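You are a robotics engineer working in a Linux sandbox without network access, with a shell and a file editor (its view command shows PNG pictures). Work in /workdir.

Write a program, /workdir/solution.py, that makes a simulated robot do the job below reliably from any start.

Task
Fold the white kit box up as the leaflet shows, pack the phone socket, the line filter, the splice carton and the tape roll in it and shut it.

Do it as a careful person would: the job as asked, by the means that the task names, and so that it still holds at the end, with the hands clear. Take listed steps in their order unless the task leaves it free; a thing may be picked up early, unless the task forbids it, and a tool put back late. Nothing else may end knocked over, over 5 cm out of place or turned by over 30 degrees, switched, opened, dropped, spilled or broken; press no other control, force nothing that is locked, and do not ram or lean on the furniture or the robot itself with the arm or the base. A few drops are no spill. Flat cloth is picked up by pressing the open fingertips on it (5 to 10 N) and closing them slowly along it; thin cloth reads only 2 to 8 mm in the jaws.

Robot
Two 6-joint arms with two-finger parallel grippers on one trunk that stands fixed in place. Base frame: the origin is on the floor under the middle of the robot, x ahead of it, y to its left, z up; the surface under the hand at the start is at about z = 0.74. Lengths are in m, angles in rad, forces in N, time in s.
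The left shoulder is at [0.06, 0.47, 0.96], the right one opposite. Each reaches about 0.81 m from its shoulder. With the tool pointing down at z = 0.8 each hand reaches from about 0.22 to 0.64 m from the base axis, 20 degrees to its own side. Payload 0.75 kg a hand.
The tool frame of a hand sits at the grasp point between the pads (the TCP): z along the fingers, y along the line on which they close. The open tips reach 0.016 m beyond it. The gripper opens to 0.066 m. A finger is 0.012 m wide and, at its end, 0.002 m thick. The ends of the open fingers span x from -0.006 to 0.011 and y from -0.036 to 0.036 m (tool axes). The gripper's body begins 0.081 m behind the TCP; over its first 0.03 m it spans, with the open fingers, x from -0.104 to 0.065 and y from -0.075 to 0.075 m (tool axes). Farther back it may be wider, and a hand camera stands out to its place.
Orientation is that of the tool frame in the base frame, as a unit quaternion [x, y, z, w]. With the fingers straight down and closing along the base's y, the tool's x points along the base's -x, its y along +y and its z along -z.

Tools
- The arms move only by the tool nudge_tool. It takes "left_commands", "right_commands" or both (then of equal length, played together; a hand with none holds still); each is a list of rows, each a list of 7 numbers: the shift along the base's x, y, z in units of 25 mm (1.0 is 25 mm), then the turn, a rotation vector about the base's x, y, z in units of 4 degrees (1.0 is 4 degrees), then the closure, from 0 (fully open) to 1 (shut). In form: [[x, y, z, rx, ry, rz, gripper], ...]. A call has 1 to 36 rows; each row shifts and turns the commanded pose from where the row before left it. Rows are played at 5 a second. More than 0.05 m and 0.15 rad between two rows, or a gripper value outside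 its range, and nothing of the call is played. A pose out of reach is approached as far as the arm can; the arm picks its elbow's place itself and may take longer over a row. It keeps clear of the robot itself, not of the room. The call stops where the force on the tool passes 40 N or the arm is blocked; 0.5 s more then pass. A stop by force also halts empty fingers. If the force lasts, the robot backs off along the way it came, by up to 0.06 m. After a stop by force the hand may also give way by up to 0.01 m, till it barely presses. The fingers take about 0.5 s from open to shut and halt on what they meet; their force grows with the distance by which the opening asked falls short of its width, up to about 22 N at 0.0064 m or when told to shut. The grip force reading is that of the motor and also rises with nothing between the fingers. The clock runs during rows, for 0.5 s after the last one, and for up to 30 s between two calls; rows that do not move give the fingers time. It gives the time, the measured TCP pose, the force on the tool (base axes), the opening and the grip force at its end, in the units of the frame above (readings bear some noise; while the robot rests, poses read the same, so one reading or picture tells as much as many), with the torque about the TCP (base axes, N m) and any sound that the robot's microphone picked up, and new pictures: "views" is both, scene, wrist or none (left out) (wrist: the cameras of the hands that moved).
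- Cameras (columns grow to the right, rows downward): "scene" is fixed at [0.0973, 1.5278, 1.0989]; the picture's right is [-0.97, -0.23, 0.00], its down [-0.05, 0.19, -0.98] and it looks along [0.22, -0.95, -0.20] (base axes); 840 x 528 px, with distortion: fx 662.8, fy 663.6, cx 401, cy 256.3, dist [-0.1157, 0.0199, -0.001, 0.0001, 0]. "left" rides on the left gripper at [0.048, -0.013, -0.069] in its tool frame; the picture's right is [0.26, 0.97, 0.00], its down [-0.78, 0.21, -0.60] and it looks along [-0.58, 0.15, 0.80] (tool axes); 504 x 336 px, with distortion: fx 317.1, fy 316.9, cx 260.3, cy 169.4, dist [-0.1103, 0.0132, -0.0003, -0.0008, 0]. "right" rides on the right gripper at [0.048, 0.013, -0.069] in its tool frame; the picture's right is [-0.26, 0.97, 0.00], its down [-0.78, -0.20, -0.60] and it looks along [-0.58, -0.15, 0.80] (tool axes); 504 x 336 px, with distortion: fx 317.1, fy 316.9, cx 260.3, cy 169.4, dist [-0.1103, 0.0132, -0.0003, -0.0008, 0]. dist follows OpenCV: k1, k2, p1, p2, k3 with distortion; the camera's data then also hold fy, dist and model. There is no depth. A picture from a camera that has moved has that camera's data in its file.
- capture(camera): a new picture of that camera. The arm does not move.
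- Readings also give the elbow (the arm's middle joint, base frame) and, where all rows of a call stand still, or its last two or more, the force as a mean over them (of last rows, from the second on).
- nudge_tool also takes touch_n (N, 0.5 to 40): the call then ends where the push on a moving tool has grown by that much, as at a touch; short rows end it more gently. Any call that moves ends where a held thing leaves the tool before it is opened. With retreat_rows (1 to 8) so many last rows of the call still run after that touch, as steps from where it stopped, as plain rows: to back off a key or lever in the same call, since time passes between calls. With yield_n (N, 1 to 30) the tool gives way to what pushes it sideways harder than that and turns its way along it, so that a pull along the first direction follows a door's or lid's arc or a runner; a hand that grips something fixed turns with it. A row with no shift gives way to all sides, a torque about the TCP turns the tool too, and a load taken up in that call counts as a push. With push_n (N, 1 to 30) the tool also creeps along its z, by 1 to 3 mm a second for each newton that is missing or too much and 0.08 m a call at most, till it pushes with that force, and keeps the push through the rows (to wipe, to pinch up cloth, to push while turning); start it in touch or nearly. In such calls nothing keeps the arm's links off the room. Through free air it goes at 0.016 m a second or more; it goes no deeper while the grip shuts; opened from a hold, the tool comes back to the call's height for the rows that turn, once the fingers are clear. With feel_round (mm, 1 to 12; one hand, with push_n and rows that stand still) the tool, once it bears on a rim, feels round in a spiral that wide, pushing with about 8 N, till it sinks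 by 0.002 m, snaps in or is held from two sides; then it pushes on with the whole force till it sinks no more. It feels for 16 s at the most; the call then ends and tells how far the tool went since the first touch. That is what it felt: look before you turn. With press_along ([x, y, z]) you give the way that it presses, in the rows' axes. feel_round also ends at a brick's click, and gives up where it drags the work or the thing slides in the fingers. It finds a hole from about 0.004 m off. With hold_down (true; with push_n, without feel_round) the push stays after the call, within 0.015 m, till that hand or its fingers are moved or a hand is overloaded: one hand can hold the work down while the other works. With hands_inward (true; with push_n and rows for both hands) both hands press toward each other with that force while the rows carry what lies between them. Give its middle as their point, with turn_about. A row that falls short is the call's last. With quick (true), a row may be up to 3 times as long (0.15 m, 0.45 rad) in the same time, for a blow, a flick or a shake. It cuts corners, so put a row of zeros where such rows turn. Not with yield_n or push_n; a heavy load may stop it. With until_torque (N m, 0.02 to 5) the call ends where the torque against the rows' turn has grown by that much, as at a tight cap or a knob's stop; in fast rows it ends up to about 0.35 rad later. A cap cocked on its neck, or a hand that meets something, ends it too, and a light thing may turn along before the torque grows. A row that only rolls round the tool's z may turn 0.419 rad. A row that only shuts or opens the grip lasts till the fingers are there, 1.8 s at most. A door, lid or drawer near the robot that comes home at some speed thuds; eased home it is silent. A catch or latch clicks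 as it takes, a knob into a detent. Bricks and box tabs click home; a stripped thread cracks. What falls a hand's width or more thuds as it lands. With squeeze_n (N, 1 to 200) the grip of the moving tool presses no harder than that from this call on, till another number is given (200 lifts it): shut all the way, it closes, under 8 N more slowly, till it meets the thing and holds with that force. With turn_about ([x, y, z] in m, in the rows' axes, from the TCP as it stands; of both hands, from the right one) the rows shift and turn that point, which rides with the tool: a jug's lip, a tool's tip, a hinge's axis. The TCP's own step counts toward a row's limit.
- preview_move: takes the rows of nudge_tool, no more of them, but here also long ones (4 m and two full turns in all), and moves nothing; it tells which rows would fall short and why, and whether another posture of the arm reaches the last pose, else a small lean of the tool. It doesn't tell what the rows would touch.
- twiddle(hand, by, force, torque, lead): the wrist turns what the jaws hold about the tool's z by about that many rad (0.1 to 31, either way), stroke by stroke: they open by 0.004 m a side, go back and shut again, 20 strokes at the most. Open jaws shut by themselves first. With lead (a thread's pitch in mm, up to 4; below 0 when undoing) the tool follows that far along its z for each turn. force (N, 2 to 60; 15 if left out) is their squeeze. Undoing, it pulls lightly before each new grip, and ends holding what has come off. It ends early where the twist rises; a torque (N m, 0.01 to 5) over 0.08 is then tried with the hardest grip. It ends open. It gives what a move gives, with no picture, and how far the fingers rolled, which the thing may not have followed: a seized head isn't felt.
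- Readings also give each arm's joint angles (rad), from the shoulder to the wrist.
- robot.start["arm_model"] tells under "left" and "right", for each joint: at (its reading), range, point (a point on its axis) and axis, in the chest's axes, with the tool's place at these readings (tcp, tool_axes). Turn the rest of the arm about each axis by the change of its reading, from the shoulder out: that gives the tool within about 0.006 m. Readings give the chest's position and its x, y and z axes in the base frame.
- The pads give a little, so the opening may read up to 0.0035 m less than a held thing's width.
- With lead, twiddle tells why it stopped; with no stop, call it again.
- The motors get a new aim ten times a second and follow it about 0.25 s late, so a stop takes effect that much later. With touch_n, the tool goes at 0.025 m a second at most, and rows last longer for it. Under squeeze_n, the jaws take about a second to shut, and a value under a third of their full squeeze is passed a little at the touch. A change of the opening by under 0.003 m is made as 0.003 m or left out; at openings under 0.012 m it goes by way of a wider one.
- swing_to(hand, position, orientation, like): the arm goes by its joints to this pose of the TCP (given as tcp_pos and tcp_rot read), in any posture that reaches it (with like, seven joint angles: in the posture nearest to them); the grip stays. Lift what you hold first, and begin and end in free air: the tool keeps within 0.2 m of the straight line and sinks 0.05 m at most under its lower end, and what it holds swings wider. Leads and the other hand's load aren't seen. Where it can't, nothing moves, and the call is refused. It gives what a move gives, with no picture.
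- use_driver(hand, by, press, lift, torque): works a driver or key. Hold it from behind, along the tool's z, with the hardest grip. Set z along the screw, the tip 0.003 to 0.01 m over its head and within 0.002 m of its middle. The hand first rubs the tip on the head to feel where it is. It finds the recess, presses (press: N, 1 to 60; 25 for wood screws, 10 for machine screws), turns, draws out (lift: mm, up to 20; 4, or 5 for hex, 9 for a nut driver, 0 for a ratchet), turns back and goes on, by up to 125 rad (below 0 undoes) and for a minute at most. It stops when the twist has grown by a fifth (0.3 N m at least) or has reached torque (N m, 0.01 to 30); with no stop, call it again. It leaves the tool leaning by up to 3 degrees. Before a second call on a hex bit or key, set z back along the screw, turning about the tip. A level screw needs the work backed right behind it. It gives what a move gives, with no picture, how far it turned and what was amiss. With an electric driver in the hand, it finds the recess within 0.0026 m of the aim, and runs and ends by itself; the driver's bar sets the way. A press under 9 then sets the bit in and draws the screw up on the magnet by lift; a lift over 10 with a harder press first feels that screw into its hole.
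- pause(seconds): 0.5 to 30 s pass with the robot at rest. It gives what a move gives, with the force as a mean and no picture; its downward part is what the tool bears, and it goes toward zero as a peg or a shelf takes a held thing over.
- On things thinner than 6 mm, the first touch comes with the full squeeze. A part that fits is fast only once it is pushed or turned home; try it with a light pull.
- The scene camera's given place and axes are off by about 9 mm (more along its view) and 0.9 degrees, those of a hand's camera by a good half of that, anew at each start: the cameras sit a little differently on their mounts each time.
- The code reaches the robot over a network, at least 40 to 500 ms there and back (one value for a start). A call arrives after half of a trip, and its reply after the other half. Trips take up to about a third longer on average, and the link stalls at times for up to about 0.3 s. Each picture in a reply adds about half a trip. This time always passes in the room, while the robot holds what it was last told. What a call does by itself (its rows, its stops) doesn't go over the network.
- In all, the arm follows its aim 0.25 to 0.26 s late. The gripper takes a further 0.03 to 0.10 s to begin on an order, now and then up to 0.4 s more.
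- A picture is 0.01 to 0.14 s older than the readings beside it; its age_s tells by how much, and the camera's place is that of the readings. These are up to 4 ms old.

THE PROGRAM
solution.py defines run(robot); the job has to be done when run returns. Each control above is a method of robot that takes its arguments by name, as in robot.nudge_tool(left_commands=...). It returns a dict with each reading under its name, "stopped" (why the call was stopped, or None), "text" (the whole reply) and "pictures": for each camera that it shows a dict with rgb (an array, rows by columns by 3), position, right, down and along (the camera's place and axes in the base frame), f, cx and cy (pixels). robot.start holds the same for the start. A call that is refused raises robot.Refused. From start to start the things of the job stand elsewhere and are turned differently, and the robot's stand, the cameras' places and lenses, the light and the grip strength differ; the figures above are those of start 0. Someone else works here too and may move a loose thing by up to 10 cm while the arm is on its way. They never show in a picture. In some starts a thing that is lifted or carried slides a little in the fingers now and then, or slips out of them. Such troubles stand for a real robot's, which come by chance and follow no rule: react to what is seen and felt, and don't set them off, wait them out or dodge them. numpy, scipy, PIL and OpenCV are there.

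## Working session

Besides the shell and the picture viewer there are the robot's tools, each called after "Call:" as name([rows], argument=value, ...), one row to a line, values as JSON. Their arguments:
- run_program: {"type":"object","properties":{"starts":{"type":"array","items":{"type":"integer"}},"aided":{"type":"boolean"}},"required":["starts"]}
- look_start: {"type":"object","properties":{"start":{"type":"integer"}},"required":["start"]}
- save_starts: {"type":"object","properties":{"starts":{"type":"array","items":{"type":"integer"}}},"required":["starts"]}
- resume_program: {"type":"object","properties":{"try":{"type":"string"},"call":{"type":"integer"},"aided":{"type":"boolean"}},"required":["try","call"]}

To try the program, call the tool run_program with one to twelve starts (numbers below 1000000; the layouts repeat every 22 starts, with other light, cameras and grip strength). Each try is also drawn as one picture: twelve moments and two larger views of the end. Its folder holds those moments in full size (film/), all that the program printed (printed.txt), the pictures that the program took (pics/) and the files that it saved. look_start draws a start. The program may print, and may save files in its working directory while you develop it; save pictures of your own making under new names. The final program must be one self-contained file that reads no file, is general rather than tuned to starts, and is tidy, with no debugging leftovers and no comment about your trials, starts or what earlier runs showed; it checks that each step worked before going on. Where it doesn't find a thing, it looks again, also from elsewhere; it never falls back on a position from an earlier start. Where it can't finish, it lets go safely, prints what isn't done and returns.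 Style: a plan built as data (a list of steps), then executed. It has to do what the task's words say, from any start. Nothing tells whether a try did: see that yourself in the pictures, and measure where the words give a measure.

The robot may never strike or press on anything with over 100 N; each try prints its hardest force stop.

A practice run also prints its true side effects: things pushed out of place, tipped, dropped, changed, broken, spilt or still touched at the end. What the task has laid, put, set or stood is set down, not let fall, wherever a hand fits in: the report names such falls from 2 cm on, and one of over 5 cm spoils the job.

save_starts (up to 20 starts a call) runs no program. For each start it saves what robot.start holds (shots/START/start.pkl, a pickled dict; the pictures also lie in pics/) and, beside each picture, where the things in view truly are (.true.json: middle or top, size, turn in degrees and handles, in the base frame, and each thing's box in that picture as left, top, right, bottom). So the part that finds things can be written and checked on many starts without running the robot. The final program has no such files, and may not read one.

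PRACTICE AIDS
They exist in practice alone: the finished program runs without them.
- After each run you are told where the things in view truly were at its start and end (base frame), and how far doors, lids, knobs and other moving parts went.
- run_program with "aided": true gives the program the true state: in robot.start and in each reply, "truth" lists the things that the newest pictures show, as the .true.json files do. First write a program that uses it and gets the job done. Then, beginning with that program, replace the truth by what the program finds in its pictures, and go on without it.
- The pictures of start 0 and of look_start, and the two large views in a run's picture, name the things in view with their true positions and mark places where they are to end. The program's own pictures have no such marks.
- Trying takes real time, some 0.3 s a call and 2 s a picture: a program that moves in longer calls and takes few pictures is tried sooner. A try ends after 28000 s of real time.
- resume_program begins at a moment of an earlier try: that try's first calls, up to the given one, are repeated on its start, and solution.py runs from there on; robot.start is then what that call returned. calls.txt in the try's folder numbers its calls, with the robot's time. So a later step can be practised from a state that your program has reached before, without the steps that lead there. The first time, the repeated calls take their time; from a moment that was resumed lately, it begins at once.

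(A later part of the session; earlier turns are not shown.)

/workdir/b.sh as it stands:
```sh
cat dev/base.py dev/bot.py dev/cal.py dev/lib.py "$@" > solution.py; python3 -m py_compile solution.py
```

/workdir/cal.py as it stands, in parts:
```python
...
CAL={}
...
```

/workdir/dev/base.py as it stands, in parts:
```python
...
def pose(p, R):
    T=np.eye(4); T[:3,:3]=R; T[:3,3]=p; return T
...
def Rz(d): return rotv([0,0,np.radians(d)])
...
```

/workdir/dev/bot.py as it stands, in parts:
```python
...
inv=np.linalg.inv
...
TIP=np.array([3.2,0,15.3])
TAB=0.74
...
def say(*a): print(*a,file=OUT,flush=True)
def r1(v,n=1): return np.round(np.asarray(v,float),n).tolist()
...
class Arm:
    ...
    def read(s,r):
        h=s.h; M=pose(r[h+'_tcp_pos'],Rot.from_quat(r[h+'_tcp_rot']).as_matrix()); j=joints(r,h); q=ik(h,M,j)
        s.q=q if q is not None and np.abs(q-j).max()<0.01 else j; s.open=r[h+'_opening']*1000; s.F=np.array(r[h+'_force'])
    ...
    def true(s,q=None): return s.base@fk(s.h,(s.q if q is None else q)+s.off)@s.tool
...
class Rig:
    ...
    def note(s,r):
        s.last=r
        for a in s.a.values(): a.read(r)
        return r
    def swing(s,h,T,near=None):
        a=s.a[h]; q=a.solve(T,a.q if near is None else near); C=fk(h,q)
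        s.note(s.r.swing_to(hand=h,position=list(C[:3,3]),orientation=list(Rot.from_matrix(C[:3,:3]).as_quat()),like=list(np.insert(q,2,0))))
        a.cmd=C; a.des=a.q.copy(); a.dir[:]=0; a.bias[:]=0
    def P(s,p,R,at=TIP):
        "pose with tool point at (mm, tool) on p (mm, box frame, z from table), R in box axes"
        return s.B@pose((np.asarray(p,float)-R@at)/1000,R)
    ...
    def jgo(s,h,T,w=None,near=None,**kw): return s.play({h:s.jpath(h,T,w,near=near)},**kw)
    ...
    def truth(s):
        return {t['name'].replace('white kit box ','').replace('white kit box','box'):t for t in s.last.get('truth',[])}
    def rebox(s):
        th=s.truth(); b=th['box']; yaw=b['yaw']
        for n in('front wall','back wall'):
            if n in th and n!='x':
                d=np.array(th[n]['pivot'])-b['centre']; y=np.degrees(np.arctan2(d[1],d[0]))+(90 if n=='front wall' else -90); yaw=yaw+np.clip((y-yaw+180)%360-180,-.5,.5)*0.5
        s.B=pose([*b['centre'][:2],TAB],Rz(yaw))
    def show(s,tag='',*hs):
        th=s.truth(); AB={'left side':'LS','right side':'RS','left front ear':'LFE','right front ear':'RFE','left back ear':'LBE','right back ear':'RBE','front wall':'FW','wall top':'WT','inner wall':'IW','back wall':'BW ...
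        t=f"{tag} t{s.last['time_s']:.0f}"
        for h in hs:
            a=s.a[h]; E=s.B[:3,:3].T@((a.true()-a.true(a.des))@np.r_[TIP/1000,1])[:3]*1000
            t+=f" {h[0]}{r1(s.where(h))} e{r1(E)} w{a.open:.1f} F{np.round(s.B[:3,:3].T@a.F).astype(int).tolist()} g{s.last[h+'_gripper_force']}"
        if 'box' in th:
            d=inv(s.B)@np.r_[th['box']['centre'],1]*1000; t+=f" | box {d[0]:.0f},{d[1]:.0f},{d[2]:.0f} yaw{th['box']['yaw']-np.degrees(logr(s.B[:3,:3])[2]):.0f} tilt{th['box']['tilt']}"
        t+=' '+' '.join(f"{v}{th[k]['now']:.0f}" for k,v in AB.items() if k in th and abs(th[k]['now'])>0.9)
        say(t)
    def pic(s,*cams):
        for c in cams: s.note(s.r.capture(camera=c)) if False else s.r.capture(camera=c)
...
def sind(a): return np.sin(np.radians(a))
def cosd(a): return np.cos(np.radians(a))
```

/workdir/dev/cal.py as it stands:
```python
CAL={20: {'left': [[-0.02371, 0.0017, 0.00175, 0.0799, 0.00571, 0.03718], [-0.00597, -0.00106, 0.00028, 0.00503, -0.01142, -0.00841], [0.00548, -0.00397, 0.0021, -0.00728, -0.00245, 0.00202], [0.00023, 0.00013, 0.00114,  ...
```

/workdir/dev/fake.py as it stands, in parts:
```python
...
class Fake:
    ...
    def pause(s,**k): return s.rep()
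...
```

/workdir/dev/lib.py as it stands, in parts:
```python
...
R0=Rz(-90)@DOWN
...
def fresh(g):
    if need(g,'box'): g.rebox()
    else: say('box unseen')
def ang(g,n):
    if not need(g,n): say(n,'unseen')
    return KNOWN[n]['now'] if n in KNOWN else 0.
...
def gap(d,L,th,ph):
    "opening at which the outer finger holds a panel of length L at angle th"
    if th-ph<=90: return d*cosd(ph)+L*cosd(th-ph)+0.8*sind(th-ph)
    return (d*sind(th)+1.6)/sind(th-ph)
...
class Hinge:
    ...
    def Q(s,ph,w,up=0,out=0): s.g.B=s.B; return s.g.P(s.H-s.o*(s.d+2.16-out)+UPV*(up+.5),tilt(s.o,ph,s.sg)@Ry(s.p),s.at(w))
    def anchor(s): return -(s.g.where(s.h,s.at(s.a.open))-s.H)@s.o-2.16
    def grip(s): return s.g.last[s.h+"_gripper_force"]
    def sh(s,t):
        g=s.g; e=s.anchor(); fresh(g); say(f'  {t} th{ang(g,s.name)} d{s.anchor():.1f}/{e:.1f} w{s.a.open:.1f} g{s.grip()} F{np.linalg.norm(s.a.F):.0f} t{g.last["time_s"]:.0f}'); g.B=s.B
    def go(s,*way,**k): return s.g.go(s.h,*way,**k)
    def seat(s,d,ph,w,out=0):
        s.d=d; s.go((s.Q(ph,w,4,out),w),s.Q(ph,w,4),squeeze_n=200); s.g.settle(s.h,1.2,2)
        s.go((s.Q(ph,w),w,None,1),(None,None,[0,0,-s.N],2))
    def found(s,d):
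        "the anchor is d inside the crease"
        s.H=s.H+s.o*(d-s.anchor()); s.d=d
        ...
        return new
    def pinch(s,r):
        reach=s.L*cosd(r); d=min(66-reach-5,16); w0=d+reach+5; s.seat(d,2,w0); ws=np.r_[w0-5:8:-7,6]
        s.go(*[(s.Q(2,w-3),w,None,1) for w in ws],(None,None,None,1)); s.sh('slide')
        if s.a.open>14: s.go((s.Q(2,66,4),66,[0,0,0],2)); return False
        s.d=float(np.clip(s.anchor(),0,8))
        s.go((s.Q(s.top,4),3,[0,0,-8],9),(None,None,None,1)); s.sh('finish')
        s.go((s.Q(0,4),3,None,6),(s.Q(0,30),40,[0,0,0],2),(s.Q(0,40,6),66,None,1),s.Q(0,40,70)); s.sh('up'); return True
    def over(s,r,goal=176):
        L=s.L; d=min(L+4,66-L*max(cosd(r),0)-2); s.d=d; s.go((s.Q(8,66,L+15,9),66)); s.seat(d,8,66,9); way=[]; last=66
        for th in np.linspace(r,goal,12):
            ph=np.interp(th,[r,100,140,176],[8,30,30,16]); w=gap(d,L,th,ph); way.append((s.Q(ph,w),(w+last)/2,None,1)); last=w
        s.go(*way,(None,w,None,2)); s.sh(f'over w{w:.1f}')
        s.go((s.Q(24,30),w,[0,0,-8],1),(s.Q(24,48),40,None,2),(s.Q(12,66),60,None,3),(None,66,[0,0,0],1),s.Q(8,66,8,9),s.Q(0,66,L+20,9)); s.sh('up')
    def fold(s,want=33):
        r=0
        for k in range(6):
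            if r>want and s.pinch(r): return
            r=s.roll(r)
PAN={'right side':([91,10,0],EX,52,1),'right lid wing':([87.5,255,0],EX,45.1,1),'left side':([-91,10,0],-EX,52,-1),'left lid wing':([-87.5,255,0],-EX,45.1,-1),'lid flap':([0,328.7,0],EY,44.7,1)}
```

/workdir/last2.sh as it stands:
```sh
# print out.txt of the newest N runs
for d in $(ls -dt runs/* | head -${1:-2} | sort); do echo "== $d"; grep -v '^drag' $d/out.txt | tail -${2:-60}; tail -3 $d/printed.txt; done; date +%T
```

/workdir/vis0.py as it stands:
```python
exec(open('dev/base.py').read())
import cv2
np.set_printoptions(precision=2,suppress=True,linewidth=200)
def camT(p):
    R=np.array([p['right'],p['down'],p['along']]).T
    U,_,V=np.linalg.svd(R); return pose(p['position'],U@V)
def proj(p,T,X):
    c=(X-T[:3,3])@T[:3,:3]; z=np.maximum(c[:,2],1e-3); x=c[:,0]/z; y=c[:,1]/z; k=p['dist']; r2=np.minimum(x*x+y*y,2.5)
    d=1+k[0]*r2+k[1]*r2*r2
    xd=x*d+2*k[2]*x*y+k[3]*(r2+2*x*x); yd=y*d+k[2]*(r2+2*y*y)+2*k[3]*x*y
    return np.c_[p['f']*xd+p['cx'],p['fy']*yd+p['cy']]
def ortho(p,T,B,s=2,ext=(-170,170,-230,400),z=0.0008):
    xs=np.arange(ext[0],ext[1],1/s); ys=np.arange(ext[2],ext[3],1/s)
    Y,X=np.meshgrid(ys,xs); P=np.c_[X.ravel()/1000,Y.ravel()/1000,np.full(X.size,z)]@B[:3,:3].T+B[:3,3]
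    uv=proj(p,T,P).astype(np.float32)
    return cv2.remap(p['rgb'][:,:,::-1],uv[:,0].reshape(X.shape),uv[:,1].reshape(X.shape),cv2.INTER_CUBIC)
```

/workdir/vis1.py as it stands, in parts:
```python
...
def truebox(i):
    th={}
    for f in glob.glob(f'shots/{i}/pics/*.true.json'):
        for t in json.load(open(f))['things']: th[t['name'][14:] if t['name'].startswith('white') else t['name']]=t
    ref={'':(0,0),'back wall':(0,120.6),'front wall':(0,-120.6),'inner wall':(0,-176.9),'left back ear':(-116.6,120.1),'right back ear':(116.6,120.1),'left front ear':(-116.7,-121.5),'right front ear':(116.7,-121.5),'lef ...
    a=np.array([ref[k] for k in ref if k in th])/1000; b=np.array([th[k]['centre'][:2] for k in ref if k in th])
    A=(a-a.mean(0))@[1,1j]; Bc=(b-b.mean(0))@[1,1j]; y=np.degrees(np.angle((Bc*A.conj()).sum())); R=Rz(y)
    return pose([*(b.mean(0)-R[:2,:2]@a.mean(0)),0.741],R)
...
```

```bash
cd /workdir; cat > an15.py <<'P'
import sys,os
os.chdir('/tmp')
exec(open('/workdir/dev/base.py').read()); exec(open('/workdir/dev/bot.py').read()); exec(open('/workdir/dev/cal.py').read())
run=sys.argv[1]; t0,t1=map(float,sys.argv[2:4]); name=sys.argv[4]
L=pickle.load(open(f'/workdir/runs/{run}/log.pkl','rb')); a=Arm('left',L[0][2],CAL[int(run[-2:])]['left'])
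for i,(n,k,r) in enumerate(L):
    if n=='nudge_tool' and t0<=r['time_s']<=t1:
        a.read(r); T=a.true(); P=[(T@np.r_[(TIP+[0,y*a.open/2,0])/1000,1])[:3]*1000-[0,0,740] for y in(1,-1)]
        th=[t for t in r['truth'] if t['name'].endswith(name)]
        print(r['time_s'],len(k['left_commands']),k.get('squeeze_n'),f"tw{66*(1-k['left_commands'][-1][6]):.1f} w{a.open:.1f} g{r['left_gripper_force']} F{r1(a.F,0)}",r1(P[0]),r1(P[1]),[(t['pivot'][:2],t['now']) for t in th])
P
python3 an15.py 026_start14 157 185 'left side'; python3 an15.py 026_start14 30 62 'right lid wing'; python3 -c "
import pickle
L=pickle.load(open('/workdir/runs/026_start14/log.pkl','rb'))
print([t for t in L[-1][2]['truth'] if t['name'].endswith('left side')])"
```

```text
158.0 13 200 tw66.0 w66.0 g0.0 F[6.0, -4.0, -3.0] [349.9, 243.0, 79.0] [284.5, 233.7, 78.9] [([0.343, 0.232], 0.2)]
159.5 5 200 tw65.5 w66.0 g0.1 F[1.0, -1.0, 3.0] [350.3, 245.1, 6.7] [285.0, 235.5, 5.6] [([0.343, 0.232], 0.2)]
160.5 2 None tw65.5 w66.0 g0.1 F[2.0, -2.0, 4.0] [351.5, 244.7, 5.0] [286.2, 235.1, 3.3] [([0.343, 0.232], 0.2)]
161.7 3 None tw65.5 w65.9 g0.1 F[0.0, -1.0, 16.0] [350.7, 245.5, 1.0] [285.5, 236.1, -0.7] [([0.343, 0.232], 0.2)]
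164.4 8 4 tw55.5 w56.1 g0.7 F[1.0, -3.0, 13.0] [345.6, 244.8, 1.4] [290.1, 236.8, -0.7] [([0.343, 0.232], 0.1)]
168.6 18 6 tw44.9 w49.4 g5.9 F[-15.0, 9.0, 23.0] [345.6, 240.6, 1.7] [310.0, 235.3, 35.6] [([0.348, 0.229], 45.3)]
170.7 4 None tw44.9 w47.1 g2.1 F[1.0, -2.0, -0.0] [342.8, 240.3, 2.1] [298.0, 233.7, 15.0] [([0.349, 0.229], 17.5)]
171.9 3 200 tw66.0 w65.5 g0.1 F[6.0, -4.0, -4.0] [349.6, 239.6, 12.3] [287.3, 230.9, 30.7] [([0.354, 0.229], 14.3)]
173.2 4 200 tw65.5 w65.5 g0.1 F[7.0, -5.0, -5.0] [359.9, 240.2, 11.6] [295.1, 231.2, 12.1] [([0.354, 0.229], 14.3)]
174.3 2 None tw65.5 w65.5 g0.1 F[-0.0, 2.0, 2.0] [355.3, 246.0, 7.1] [290.4, 236.9, 7.6] [([0.354, 0.229], 14.3)]
175.3 2 None tw65.5 w65.5 g0.2 F[-4.0, 4.0, 2.0] [355.5, 244.2, 3.3] [290.6, 235.3, 4.6] [([0.354, 0.229], 14.3)]
176.4 3 None tw65.5 w65.1 g0.0 F[-5.0, 5.0, 18.0] [355.6, 243.4, 0.9] [291.1, 234.7, 1.8] [([0.354, 0.229], 14.3)]
177.8 4 6 tw53.5 w53.4 g1.2 F[-3.0, 4.0, 15.0] [354.4, 242.7, 1.0] [301.4, 235.7, 1.4] [([0.353, 0.228], 14.3)]
181.3 12 6 tw40.9 w49.4 g4.0 F[-13.0, 8.0, 25.0] [355.0, 242.4, 1.6] [319.8, 237.4, 35.9] [([0.354, 0.228], 61.9)]
183.2 4 None tw40.9 w47.2 g3.6 F[6.0, -4.0, 1.0] [350.3, 241.3, 1.5] [304.2, 234.9, 9.4] [([0.354, 0.228], 25.4)]
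184.4 3 200 tw66.0 w66.0 g0.1 F[7.0, -4.0, -5.0] [353.4, 243.7, 5.9] [289.0, 235.0, 17.5] [([0.358, 0.229], 25.1)]
31.9 9 200 tw66.0 w66.0 g0.0 F[-11.0, 0.0, 0.0] [571.9, 523.9, 75.7] [506.2, 517.8, 75.6] [([0.517, 0.494], 0.0)]
33.5 5 200 tw65.5 w66.0 g0.2 F[2.0, -0.0, 3.0] [563.7, 522.9, 3.2] [498.0, 516.8, 4.5] [([0.517, 0.494], 0.0)]
34.4 2 None tw65.5 w66.0 g0.0 F[8.0, 0.0, -4.0] [562.9, 518.9, 2.5] [497.1, 513.5, 4.0] [([0.517, 0.494], 0.0)]
35.4 2 None tw65.5 w66.0 g0.0 F[-1.0, 1.0, -4.0] [564.2, 519.0, 3.4] [498.4, 513.7, 4.7] [([0.517, 0.494], 0.0)]
36.6 3 None tw65.5 w66.0 g0.1 F[-6.0, 0.0, 20.0] [566.0, 518.4, -0.1] [500.2, 513.2, 0.9] [([0.517, 0.494], 0.2)]
38.8 8 4 tw55.5 w53.1 g0.1 F[-12.0, 1.0, 20.0] [558.7, 517.9, 0.4] [505.7, 513.6, 1.6] [([0.518, 0.494], -0.2)]
44.1 24 6 tw40.5 w38.8 g0.1 F[4.0, 2.0, 21.0] [533.2, 515.3, 28.7] [505.1, 512.4, 2.1] [([0.513, 0.494], 0.2)]
48.1 17 None tw40.5 w41.3 g1.7 F[-13.0, -1.0, 11.0] [551.6, 515.8, 1.2] [510.4, 512.5, 0.9] [([0.517, 0.494], 0.1)]
49.3 3 200 tw66.0 w66.0 g0.1 F[1.0, -1.0, -5.0] [574.7, 519.8, 8.4] [509.0, 514.4, 7.2] [([0.513, 0.494], 0.2)]
50.3 2 200 tw65.5 w66.0 g0.1 F[6.0, -0.0, -5.0] [563.5, 519.6, 5.4] [497.7, 514.0, 6.8] [([0.513, 0.494], 0.2)]
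51.2 2 None tw65.5 w66.0 g0.1 F[10.0, -0.0, -4.0] [561.1, 519.1, 3.8] [495.4, 513.6, 5.4] [([0.513, 0.494], 0.2)]
52.4 3 None tw65.5 w65.8 g0.2 F[-4.0, -1.0, 22.0] [560.5, 518.6, -0.7] [494.9, 513.3, 0.8] [([0.513, 0.494], 0.2)]
54.8 8 4 tw55.5 w58.1 g8.0 F[-8.0, -1.0, 20.0] [555.9, 518.1, -0.6] [498.0, 513.3, 1.3] [([0.513, 0.495], 0.2)]
60.2 24 6 tw43.4 w42.9 g0.0 F[2.0, 1.0, 22.0] [525.3, 515.3, 31.2] [494.0, 512.2, 2.0] [([0.508, 0.494], 0.8)]
[{'name': 'white kit box left side', 'centre': [0.336, 0.224, 0.753], 'moves': 'turns', 'axis': [-0.18, 0.98, 0.0], 'pivot': [0.359, 0.228, 0.741], 'now': 26.2, 'shut_open': [90.0, 0.0]}]
```

```bash
cd /workdir; cat > an16.py <<'P'
exec(open('vis1.py').read())
acc={}
for i in range(22):
    B=truebox(i)
    for f in glob.glob(f'shots/{i}/pics/*.true.json'):
        for t in json.load(open(f))['things']:
            if 'pivot' in t: acc.setdefault(t['name'][14:],[]).append((np.linalg.inv(B)@np.r_[t['pivot'],1])[:2]*1000)
print({k:(np.round(np.mean(v,0),1).tolist(),len(v)) for k,v in acc.items()})
P
python3 an16.py
```

```text
{'left side': ([-91.0, 0.0], 66), 'front wall': ([0.0, -94.5], 66), 'left front ear': ([-117.4, -92.1], 66), 'wall top': ([0.0, -146.6], 66), 'back wall': ([0.0, 94.6], 66), 'left back ear': ([-117.5, 92.2], 66), 'right side': ([90.9, -0.1], 60), 'inner wall': ([-0.0, -151.4], 60), 'right front ear': ([117.5, -92.2], 39), 'right back ear': ([117.5, 92.3], 36), 'left lid wing': ([-87.5, 238.0], 36), 'lid': ([-0.1, 146.7], 27)}
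```

```bash
cd /workdir; python3 - <<'P'
s=open('/workdir/dev/bot.py').read()
old=s[s.index("    def rebox(s):"):s.index("    def show(s,tag='',*hs)")]
new='''    def rebox(s):
        th=s.truth(); b=th['box']; flat=lambda *n:all(k in th and abs(th[k]['now'])<2 for k in n)
        ref={'left side':(-91,0),'right side':(91,0),'front wall':(0,-94.5),'back wall':(0,94.6)}
        if flat('front wall'): ref['wall top']=(0,-146.6)
        if flat('back wall'): ref['lid']=(0,146.7)
        if flat('back wall','lid'): ref.update({'left lid wing':(-87.5,238),'right lid wing':(87.5,238),'lid flap':(0,328.7)})
        a=np.array([(0,0)]+[v for k,v in ref.items() if k in th])/1000; c=np.array([b['centre'][:2]]+[th[k]['pivot'][:2] for k in ref if k in th])
        yaw=np.degrees(np.angle((((c-c.mean(0))@[1,1j])*((a-a.mean(0))@[1,-1j])).sum())) if len(a)>2 else b['yaw']
        s.B=pose([*(c.mean(0)-Rz(yaw)[:2,:2]@a.mean(0)),TAB],Rz(yaw))
'''
open('/workdir/dev/bot.py','w').write(s.replace(old,new))
s=open('/workdir/dev/lib.py').read()
old=s[s.index('    def found(s,d)'):s.index('    def pinch(s,r)')]
new='''    def look(s): fresh(s.g); s.B=s.g.B.copy(); return ang(s.g,s.name)
    def roll(s,r,ph0=-.9):
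        L=s.L; flat=r<5; reach=L*cosd(r); d=min(66-reach-4,22); w0=d+reach+3.5; S=6 if flat else 7; ph0=ph0 if flat else 1
        s.seat(d,ph0,w0); s.go((s.Q(ph0,w0-3.5),w0-12,None,2),(None,None,None,2),squeeze_n=5)
        if s.grip()<2.5: s.go((None,w0-14,None,2))
        s.sh('close'); way=[]; d0=d; d=float(np.clip(s.a.open-reach,1,d+4)); s.d=float(np.clip(s.anchor(),d0-4,d0+2))
        def path(ph):
            th=ph+np.degrees(np.arcsin(np.clip((L*sind(r)+d*sind(ph))/L,0,1))); return th,gap(d,L,th,ph)
        for ph in np.r_[(.5,2,4) if flat else (3,),6:s.top-1:3 if flat else 4,s.top]:
            th,x=path(ph); way.append((s.Q(ph,x),x-12,None,1))
        s.go(*way,squeeze_n=S); w=s.a.open; held=w>x-9; s.sh(f'roll held {held} x{x:.0f}')
        new=.587*(th-12.4) if held else r+1; ph=(new-r)*.8; x=path(ph)[1]+w-x
        s.go((s.Q(ph,x),w-3,[0,0,-7],4),(s.Q(ph,x,2),None,[0,0,0],1)); s.go((s.Q(ph,x+2,4),x+6,None,1),(s.Q(ph,66,6),66,None,1),squeeze_n=200); s.sh(f'back r{new:.0f}')
'''
s=s.replace(old,new)
old=s[s.index('    def fold(s,want'):s.index('PAN=')]
new='''    def fold(s,want=33):
        for k in range(7):
            r=s.look()
            if r>want and s.pinch(r): return
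            s.roll(r,(-.9,-1.4,-.5)[k%3])
'''
s=s.replace(old,new).replace("        L=s.L; d=min(L+4,66","        r=s.look(); L=s.L; d=min(L+4,66")
s=s.replace("s.seat(d,2,w0); ws=np.r_[w0-5:8:-7,6]\n        s.go(*[(s.Q(2,w-3),w,None,1) for w in ws],(None,None,None,1))","s.N*=.8; s.seat(d,1,w0); s.N/=.8; ws=np.r_[w0-5:d:-6,d]\n        s.go(*[(s.Q(1,w-3),w,None,1) for w in ws],(None,None,None,1))").replace("if s.a.open>14:","if s.a.open>d+6:")
s=s.replace("s.d=float(np.clip(s.anchor(),0,8))\n        s.go((s.Q(s.top,4),3,[0,0,-8],9)","s.d=float(np.clip(s.anchor(),d-5,d+2)); w=s.d*.7+1\n        s.go((s.Q(s.top,w),w,[0,0,-10],9)").replace("s.go((s.Q(0,4),3,None,6),(s.Q(0,30),40,[0,0,0],2),(s.Q(0,40,6),66,None,1),s.Q(0,40,70))","s.go((s.Q(0,d+2),d+2,[0,0,-7],6),(s.Q(0,d+20),d+14,None,2),(s.Q(0,d+24,5),d+26,[0,0,0],1),s.Q(0,d+24,70))")
open('/workdir/dev/lib.py','w').write(s)
P
cat > dev/e12.py <<'P'
def main(robot):
    g=Rig(robot,CAL[14]); fresh(g); h='left'
    g.swing(h,g.P([0,120,220],R0)); g.pic('left','scene'); g.note(robot.pause(seconds=.5)); say(list(g.truth()))
    def H(n,**k): return Hinge(g,h,n,*PAN[n][:3],**k)
    k=H('right lid wing'); k.fold(); k.over(72)
    fresh(g); g.jgo(h,g.P([125,255,70],R0),0); g.go(h,g.P([125,255,38],R0))
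    for x in (92,84,76,66): g.go(h,g.P([x,255,38],R0),step=4); g.show('push',h)
    g.go(h,g.P([100,255,70],R0)); g.show('off',h)
    H('left side').fold()
    k=H('lid flap'); k.roll(0); k.roll(k.look()); k.go(k.Q(0,66,70)); fresh(g)
    g.jgo(h,g.P([0,358,60],R0),0); g.go(h,g.P([0,358,2],R0),step=8); g.show('flat',h); g.go(h,g.P([0,358,70],R0)); g.show('off',h)
P
sh b.sh dev/e12.py;  python3 dev/fake.py .45 .25 5 | grep -v window
```

```text
# right lid wing 0.18 1 12 16
# left side 0.22 -1 0 14
# lid flap 0.22 1 0 14
```

Call:
resume_program(try="018_start14", call=10, aided=true)

```text
start 14: the program ran to its end; ended at 249 s after 118 calls; force stops 0; side effects: none; picture: runs/027_start14/film.png
truly, at the start (base frame, m): white kit box middle [0.421, 0.092, 0.741], turned 6.0 degrees; phone socket middle [0.322, -0.235, 0.752], turned -99.0 degrees; white kit box inside top [0.421, 0.093, 0.742], turned 6.0 degrees; line filter middle [0.441, -0.206, 0.751], turned -88.0 degrees; splice carton middle [0.549, -0.219, 0.752], turned -80.0 degrees; tape roll middle [0.652, -0.23, 0.749], turned -173.0 degrees; white kit box inner wall middle [0.44, -0.084, 0.741], turned to -0.0 degrees (shut 90.0, open 0.0); white kit box left side middle [0.304, 0.079, 0.741], turned to 0.0 degrees (shut 90.0, open 0.0); white kit box wall top middle [0.437, -0.057, 0.741], turned to -0.0 degrees (shut 90.0, open 0.0); white kit box left front ear middle [0.318, -0.041, 0.741], turned to -0.0 degrees (shut 90.0, open 0.0); white kit box front wall middle [0.434, -0.028, 0.741], turned to -0.0 degrees (shut 90.0, open 0.0); white kit box left back ear middle [0.292, 0.199, 0.741], turned to 0.0 degrees (shut 90.0, open 0.0); white kit box back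 wall middle [0.408, 0.212, 0.741], turned to -0.0 degrees (shut 90.0, open 0.0); white kit box right front ear middle [0.55, -0.017, 0.741], turned to -0.0 degrees (shut 90.0, open 0.0); white kit box left lid wing middle [0.287, 0.32, 0.741], turned to 0.0 degrees (shut 90.0, open 0.0); white kit box right side middle [0.537, 0.104, 0.741], turned to 0.0 degrees (shut 90.0, open 0.0)
truly, at the end (base frame, m): white kit box middle [0.456, 0.262, 0.741], turned 6.0 degrees; phone socket middle [0.322, -0.235, 0.752], turned -99.0 degrees; white kit box inside top [0.456, 0.263, 0.742], turned 6.0 degrees; line filter middle [0.441, -0.206, 0.751], turned -88.0 degrees; splice carton middle [0.549, -0.219, 0.752], turned -80.0 degrees; tape roll middle [0.652, -0.23, 0.749], turned -173.0 degrees; white kit box lid flap middle [0.418, 0.61, 0.741], turned to 0.9 degrees (shut 90.0, open 0.0); white kit box lid middle [0.43, 0.498, 0.741], turned to 0.0 degrees (shut 90.0, open 0.0); white kit box right lid wing middle [0.537, 0.514, 0.746], turned to 14.5 degrees (shut 90.0, open 0.0); white kit box left lid wing middle [0.322, 0.49, 0.741], turned to 0.4 degrees (shut 90.0, open 0.0); white kit box back wall middle [0.443, 0.382, 0.741], turned to -0.0 degrees (shut 90.0, open 0.0); white kit box left back ear middle [0.344, 0.37, 0.765], turned to -1.3 degrees (shut 90.0, open 0.0); white kit box right back ear middle [0.559, 0.394, 0.741], turned to 0.2 degrees (shut 90.0, open 0.0); white kit box left side middle [0.357, 0.251, 0.766], turned to 71.5 degrees (shut 90.0, open 0.0); white kit box right side middle [0.572, 0.274, 0.741], turned to 0.3 degrees (shut 90.0, open 0.0); white kit box inner wall middle [0.475, 0.086, 0.741], turned to -0.0 degrees (shut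 90.0, open 0.0)
truly, parts that move: white kit box inner wall turns from 90 (shut) to 0 (open) degrees: -0 at the start, -0 to -0 on the way, -0 at the end; white kit box left side turns from 90 (shut) to 0 (open) degrees: 0 at the start, 0 to 138.2 on the way, 71.5 at the end; white kit box wall top turns from 90 (shut) to 0 (open) degrees: -0 at the start, -0 to -0 on the way, 0 at the end; white kit box left front ear turns from 90 (shut) to 0 (open) degrees: -0 at the start, -1.6 to 0.2 on the way, -1.3 at the end; white kit box front wall turns from 90 (shut) to 0 (open) degrees: -0 at the start, -0 to 0.4 on the way, 0 at the end; white kit box left back ear turns from 90 (shut) to 0 (open) degrees: 0 at the start, -1.6 to 0.2 on the way, -1.3 at the end; white kit box back wall turns from 90 (shut) to 0 (open) degrees: -0 at the start, -0.1 to 0.2 on the way, -0 at the end; white kit box right front ear turns from 90 (shut) to 0 (open) degrees: -0 at the start, -0 to 0.3 on the way, 0.3 at the end
```

```bash
cd /workdir; sh last2.sh 1 90 | cut -c1-170
```

```text
== runs/027_start14
['box', 'phone socket', 'inside', 'line filter', 'splice carton', 'tape roll', 'back wall', 'left back ear', 'lid', 'right back ear', 'left lid wing', 'left side', 'right
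# right lid wing 0.18 1 12 16
  close th1.2 d14.0/13.7 w58.3 g6.9 F14 t39
  roll held False x54 th0.6 d14.2/14.3 w39.9 g0.0 F18 t44
  back r1 th0.6 d15.0/12.8 w66.0 g0.0 F11 t50
  close th0.9 d17.1/15.6 w61.6 g5.2 F14 t55
  roll held False x55 th9.0 d15.9/16.0 w41.8 g0.2 F23 t61
  back r2 th7.3 d17.2/15.7 w66.0 g0.2 F10 t66
  close th7.8 d16.6/16.6 w60.5 g6.5 F13 t69
  roll held False x53 th14.8 d7.7/15.4 w40.9 g0.0 F21 t74
  back r8 th10.2 d23.5/16.1 w66.0 g0.1 F10 t79
  close th11.7 d20.1/16.8 w63.4 g6.0 F12 t84
  roll held False x54 th19.5 d1.4/14.4 w41.0 g0.0 F19 t88
  back r11 th11.8 d14.7/17.4 w66.0 g0.1 F10 t94
  close th12.4 d18.3/18.3 w61.9 g6.1 F13 t98
  roll held False x52 th17.1 d-1.6/18.4 w39.6 g0.1 F20 t103
  back r13 th12.3 d10.7/17.7 w65.8 g0.0 F10 t108
  close th13.3 d18.4/18.4 w61.6 g5.8 F14 t112
  roll held False x52 th17.4 d0.1/18.5 w41.0 g0.0 F19 t116
  back r13 th12.5 d12.1/17.2 w65.6 g0.0 F11 t121
  close th12.7 d18.1/18.1 w61.8 g7.4 F13 t125
  roll held False x52 th18.3 d-0.8/17.7 w40.1 g0.1 F19 t129
  back r14 th13.1 d12.5/18.8 w66.0 g0.0 F10 t134
  over w8.8 th14.5 d19.4/19.6 w8.3 g0.1 F18 t145
  up th14.5 d8.7/8.9 w65.7 g0.0 F5 t148
push t153 l[92.4, 256.3, 39.6] e[0.4, 1.3, 1.6] w0.0 F[11, 0, -4] g25.8 | box 0,0,1 yaw-0 tilt0 RW14
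push t154 l[84.4, 256.4, 40.8] e[0.4, 1.4, 2.8] w0.0 F[10, 0, -5] g25.6 | box 0,0,1 yaw-0 tilt0 RW14
push t155 l[76.5, 256.3, 40.8] e[0.5, 1.3, 2.8] w0.0 F[10, -1, -4] g25.8 | box 0,0,1 yaw-0 tilt0 RW14
push t156 l[66.4, 256.1, 40.3] e[0.4, 1.1, 2.3] w0.0 F[10, 0, -4] g25.2 | box 0,0,1 yaw-0 tilt0 RW14
off t157 l[100.9, 256.9, 70.8] e[0.9, 1.9, 0.8] w0.0 F[-10, 0, 1] g26.2 | box 0,0,1 yaw-0 tilt0 RW14
# left side 0.22 -1 0 14
  close th0.6 d11.0/10.7 w62.4 g7.3 F19 t166
  roll held False x59 th3.3 d10.9/9.5 w47.9 g0.1 F21 t170
  back r1 th2.9 d12.7/9.8 w65.9 g0.0 F10 t173
  close th3.0 d10.7/10.1 w61.8 g6.5 F22 t179
  roll held True x58 th57.4 d10.2/10.1 w56.4 g3.2 F27 t183
   ! ['stopped in row 5 (left hand): the held thing left the tool; the commanded pose is now the measured one']
  back r25 th25.5 d11.7/13.7 w65.5 g0.1 F9 t186
  close th24.1 d14.8/15.5 w60.7 g6.3 F18 t192
  roll held True x51 th82.1 d14.8/15.9 w48.6 g4.6 F26 t195
  back r42 th38.9 d4.7/16.1 w65.5 g0.0 F9 t197
  slide th84.8 d14.6/13.3 w16.5 g1.9 F27 t204
  finish th138.2 d14.5/14.1 w9.5 g1.2 F26 t207
  up th71.8 d15.5/17.5 w41.7 g0.0 F4 t211
# lid flap 0.22 1 0 15
  close th0.7 d18.4/18.4 w62.6 g6.6 F21 t220
  roll held False x56 th0.1 d18.0/16.3 w42.3 g0.0 F19 t224
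  back r1 th0.1 d18.8/15.8 w66.0 g0.0 F5 t228
  close th0.2 d17.9/17.9 w61.9 g5.6 F21 t233
  roll held False x55 th1.3 d17.0/15.2 w42.0 g0.1 F22 t237
  back r1 th1.3 d19.3/17.2 w65.7 g0.1 F6 t240
flat t247 l[-1.0, 357.2, 1.5] e[-1.0, -0.8, -0.5] w0.0 F[0, 0, 3] g22.6 | box 0,-0,1 yaw-0 tilt0 LS72 LBE-1 RW14 FL1
off t249 l[3.3, 358.0, 69.5] e[3.3, 0.0, -0.5] w0.0 F[-1, -1, -5] g23.2 | box 0,-0,1 yaw-0 tilt0 LS72 LBE-1 RW14
09:21:09
```

```bash
cd /workdir && ls -la . dev runs | head -120
```

```text
.:
total 102212
drwxr-xr-x  9 agent agent      4096 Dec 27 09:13 .
drwxr-xr-x 22 root  root       4096 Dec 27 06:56 ..
drwxr-xr-x  2 agent agent      4096 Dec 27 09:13 __pycache__
-rw-r--r--  1 agent agent      1582 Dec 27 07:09 an1.py
-rw-r--r--  1 agent agent      1388 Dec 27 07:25 an10.py
-rw-r--r--  1 agent agent      1156 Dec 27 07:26 an11.py
-rw-r--r--  1 agent agent       990 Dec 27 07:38 an12.py
-rw-r--r--  1 agent agent       586 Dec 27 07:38 an13.py
-rw-r--r--  1 agent agent       699 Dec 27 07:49 an14.py
-rw-r--r--  1 agent agent       808 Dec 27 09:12 an15.py
-rw-r--r--  1 agent agent       371 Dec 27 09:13 an16.py
-rw-r--r--  1 agent agent       637 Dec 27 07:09 an2.py
-rw-r--r--  1 agent agent       545 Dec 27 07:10 an3.py
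-rw-r--r--  1 agent agent       753 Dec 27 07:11 an4.py
-rw-r--r--  1 agent agent      2024 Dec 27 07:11 an5.py
-rw-r--r--  1 agent agent      1372 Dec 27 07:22 an6.py
-rw-r--r--  1 agent agent      1815 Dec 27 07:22 an7.py
-rw-r--r--  1 agent agent      1057 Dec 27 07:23 an8.py
-rw-r--r--  1 agent agent      3375 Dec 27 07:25 an9.py
-rw-r--r--  1 agent agent       103 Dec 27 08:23 b.sh
-rw-r--r--  1 agent agent      2075 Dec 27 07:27 cal.py
drwxr-xr-x  2 agent agent      4096 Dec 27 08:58 dev
-rw-r--r--  1 agent agent 103972918 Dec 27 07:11 fit1.pkl
-rw-r--r--  1 agent agent    272319 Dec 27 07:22 fit_005_start14.pkl
-rw-r--r--  1 agent agent    237870 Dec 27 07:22 fit_005_start20.pkl
-rw-r--r--  1 agent agent      1255 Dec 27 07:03 geo.py
-rw-r--r--  1 agent agent       419 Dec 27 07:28 last.sh
-rw-r--r--  1 agent agent       188 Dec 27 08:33 last2.sh
-rw-r--r--  1 agent agent       776 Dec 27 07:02 mont.py
drwxr-xr-x  2 agent agent      4096 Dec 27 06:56 pics
drwxr-xr-x 29 agent agent      4096 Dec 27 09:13 runs
drwxr-xr-x 24 agent agent      4096 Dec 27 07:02 shots
-rw-r--r--  1 agent agent     21112 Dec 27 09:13 solution.py
drwxr-xr-x  3 agent agent      4096 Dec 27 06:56 start0
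drwxr-xr-x  2 agent agent      4096 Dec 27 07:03 v
-rw-r--r--  1 agent agent       893 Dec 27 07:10 vis0.py
-rw-r--r--  1 agent agent      5768 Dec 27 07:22 vis1.py

dev:
total 92
drwxr-xr-x 2 agent agent 4096 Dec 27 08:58 .
drwxr-xr-x 9 agent agent 4096 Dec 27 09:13 ..
-rw-r--r-- 1 agent agent 5049 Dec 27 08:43 base.py
-rw-r--r-- 1 agent agent 8942 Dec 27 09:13 bot.py
-rw-r--r-- 1 agent agent  971 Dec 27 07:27 cal.py
-rw-r--r-- 1 agent agent 1658 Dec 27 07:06 e1.py
-rw-r--r-- 1 agent agent 1553 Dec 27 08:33 e10.py
-rw-r--r-- 1 agent agent 1620 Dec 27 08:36 e11.py
-rw-r--r-- 1 agent agent  719 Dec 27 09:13 e12.py
-rw-r--r-- 1 agent agent 2347 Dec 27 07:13 e2.py
-rw-r--r-- 1 agent agent 1254 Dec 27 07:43 e3.py
-rw-r--r-- 1 agent agent 1318 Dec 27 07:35 e4.py
-rw-r--r-- 1 agent agent 1394 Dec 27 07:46 e5.py
-rw-r--r-- 1 agent agent 1633 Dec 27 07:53 e6.py
-rw-r--r-- 1 agent agent 1007 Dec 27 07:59 e7.py
-rw-r--r-- 1 agent agent  312 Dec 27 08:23 e8.py
-rw-r--r-- 1 agent agent 1598 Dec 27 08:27 e9.py
-rw-r--r-- 1 agent agent 1795 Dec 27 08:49 fake.py
-rw-r--r-- 1 agent agent 5431 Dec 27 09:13 lib.py

runs:
total 116
drwxr-xr-x 29 agent agent 4096 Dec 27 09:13 .
drwxr-xr-x  9 agent agent 4096 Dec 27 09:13 ..
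drwxr-xr-x  4 agent agent 4096 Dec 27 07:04 003_start4
drwxr-xr-x  4 agent agent 4096 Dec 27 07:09 004_start14
drwxr-xr-x  4 agent agent 4096 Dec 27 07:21 005_start14
drwxr-xr-x  4 agent agent 4096 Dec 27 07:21 005_start20
drwxr-xr-x  4 agent agent 4096 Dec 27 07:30 006_start14
drwxr-xr-x  4 agent agent 4096 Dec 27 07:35 007_start14
drwxr-xr-x  4 agent agent 4096 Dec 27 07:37 008_start14
drwxr-xr-x  4 agent agent 4096 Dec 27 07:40 009_start14
drwxr-xr-x  4 agent agent 4096 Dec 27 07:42 010_start14
drwxr-xr-x  4 agent agent 4096 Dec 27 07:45 011_start14
drwxr-xr-x  4 agent agent 4096 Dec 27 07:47 012_start14
drwxr-xr-x  4 agent agent 4096 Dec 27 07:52 013_start14
drwxr-xr-x  4 agent agent 4096 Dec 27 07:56 014_start14
drwxr-xr-x  4 agent agent 4096 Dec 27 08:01 015_start14
drwxr-xr-x  4 agent agent 4096 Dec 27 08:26 016_start14
drwxr-xr-x  4 agent agent 4096 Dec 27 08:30 017_start14
drwxr-xr-x  4 agent agent 4096 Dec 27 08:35 018_start14
drwxr-xr-x  4 agent agent 4096 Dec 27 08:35 018_start20
drwxr-xr-x  3 agent agent 4096 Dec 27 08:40 019_start14
drwxr-xr-x  4 agent agent 4096 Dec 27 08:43 020_start14
drwxr-xr-x  3 agent agent 4096 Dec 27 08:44 021_start14
drwxr-xr-x  3 agent agent 4096 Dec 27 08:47 022_start14
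drwxr-xr-x  3 agent agent 4096 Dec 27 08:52 023_start14
drwxr-xr-x  3 agent agent 4096 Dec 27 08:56 024_start14
drwxr-xr-x  3 agent agent 4096 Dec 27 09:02 025_start14
drwxr-xr-x  3 agent agent 4096 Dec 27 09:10 026_start14
drwxr-xr-x  4 agent agent 4096 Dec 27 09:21 027_start14
```

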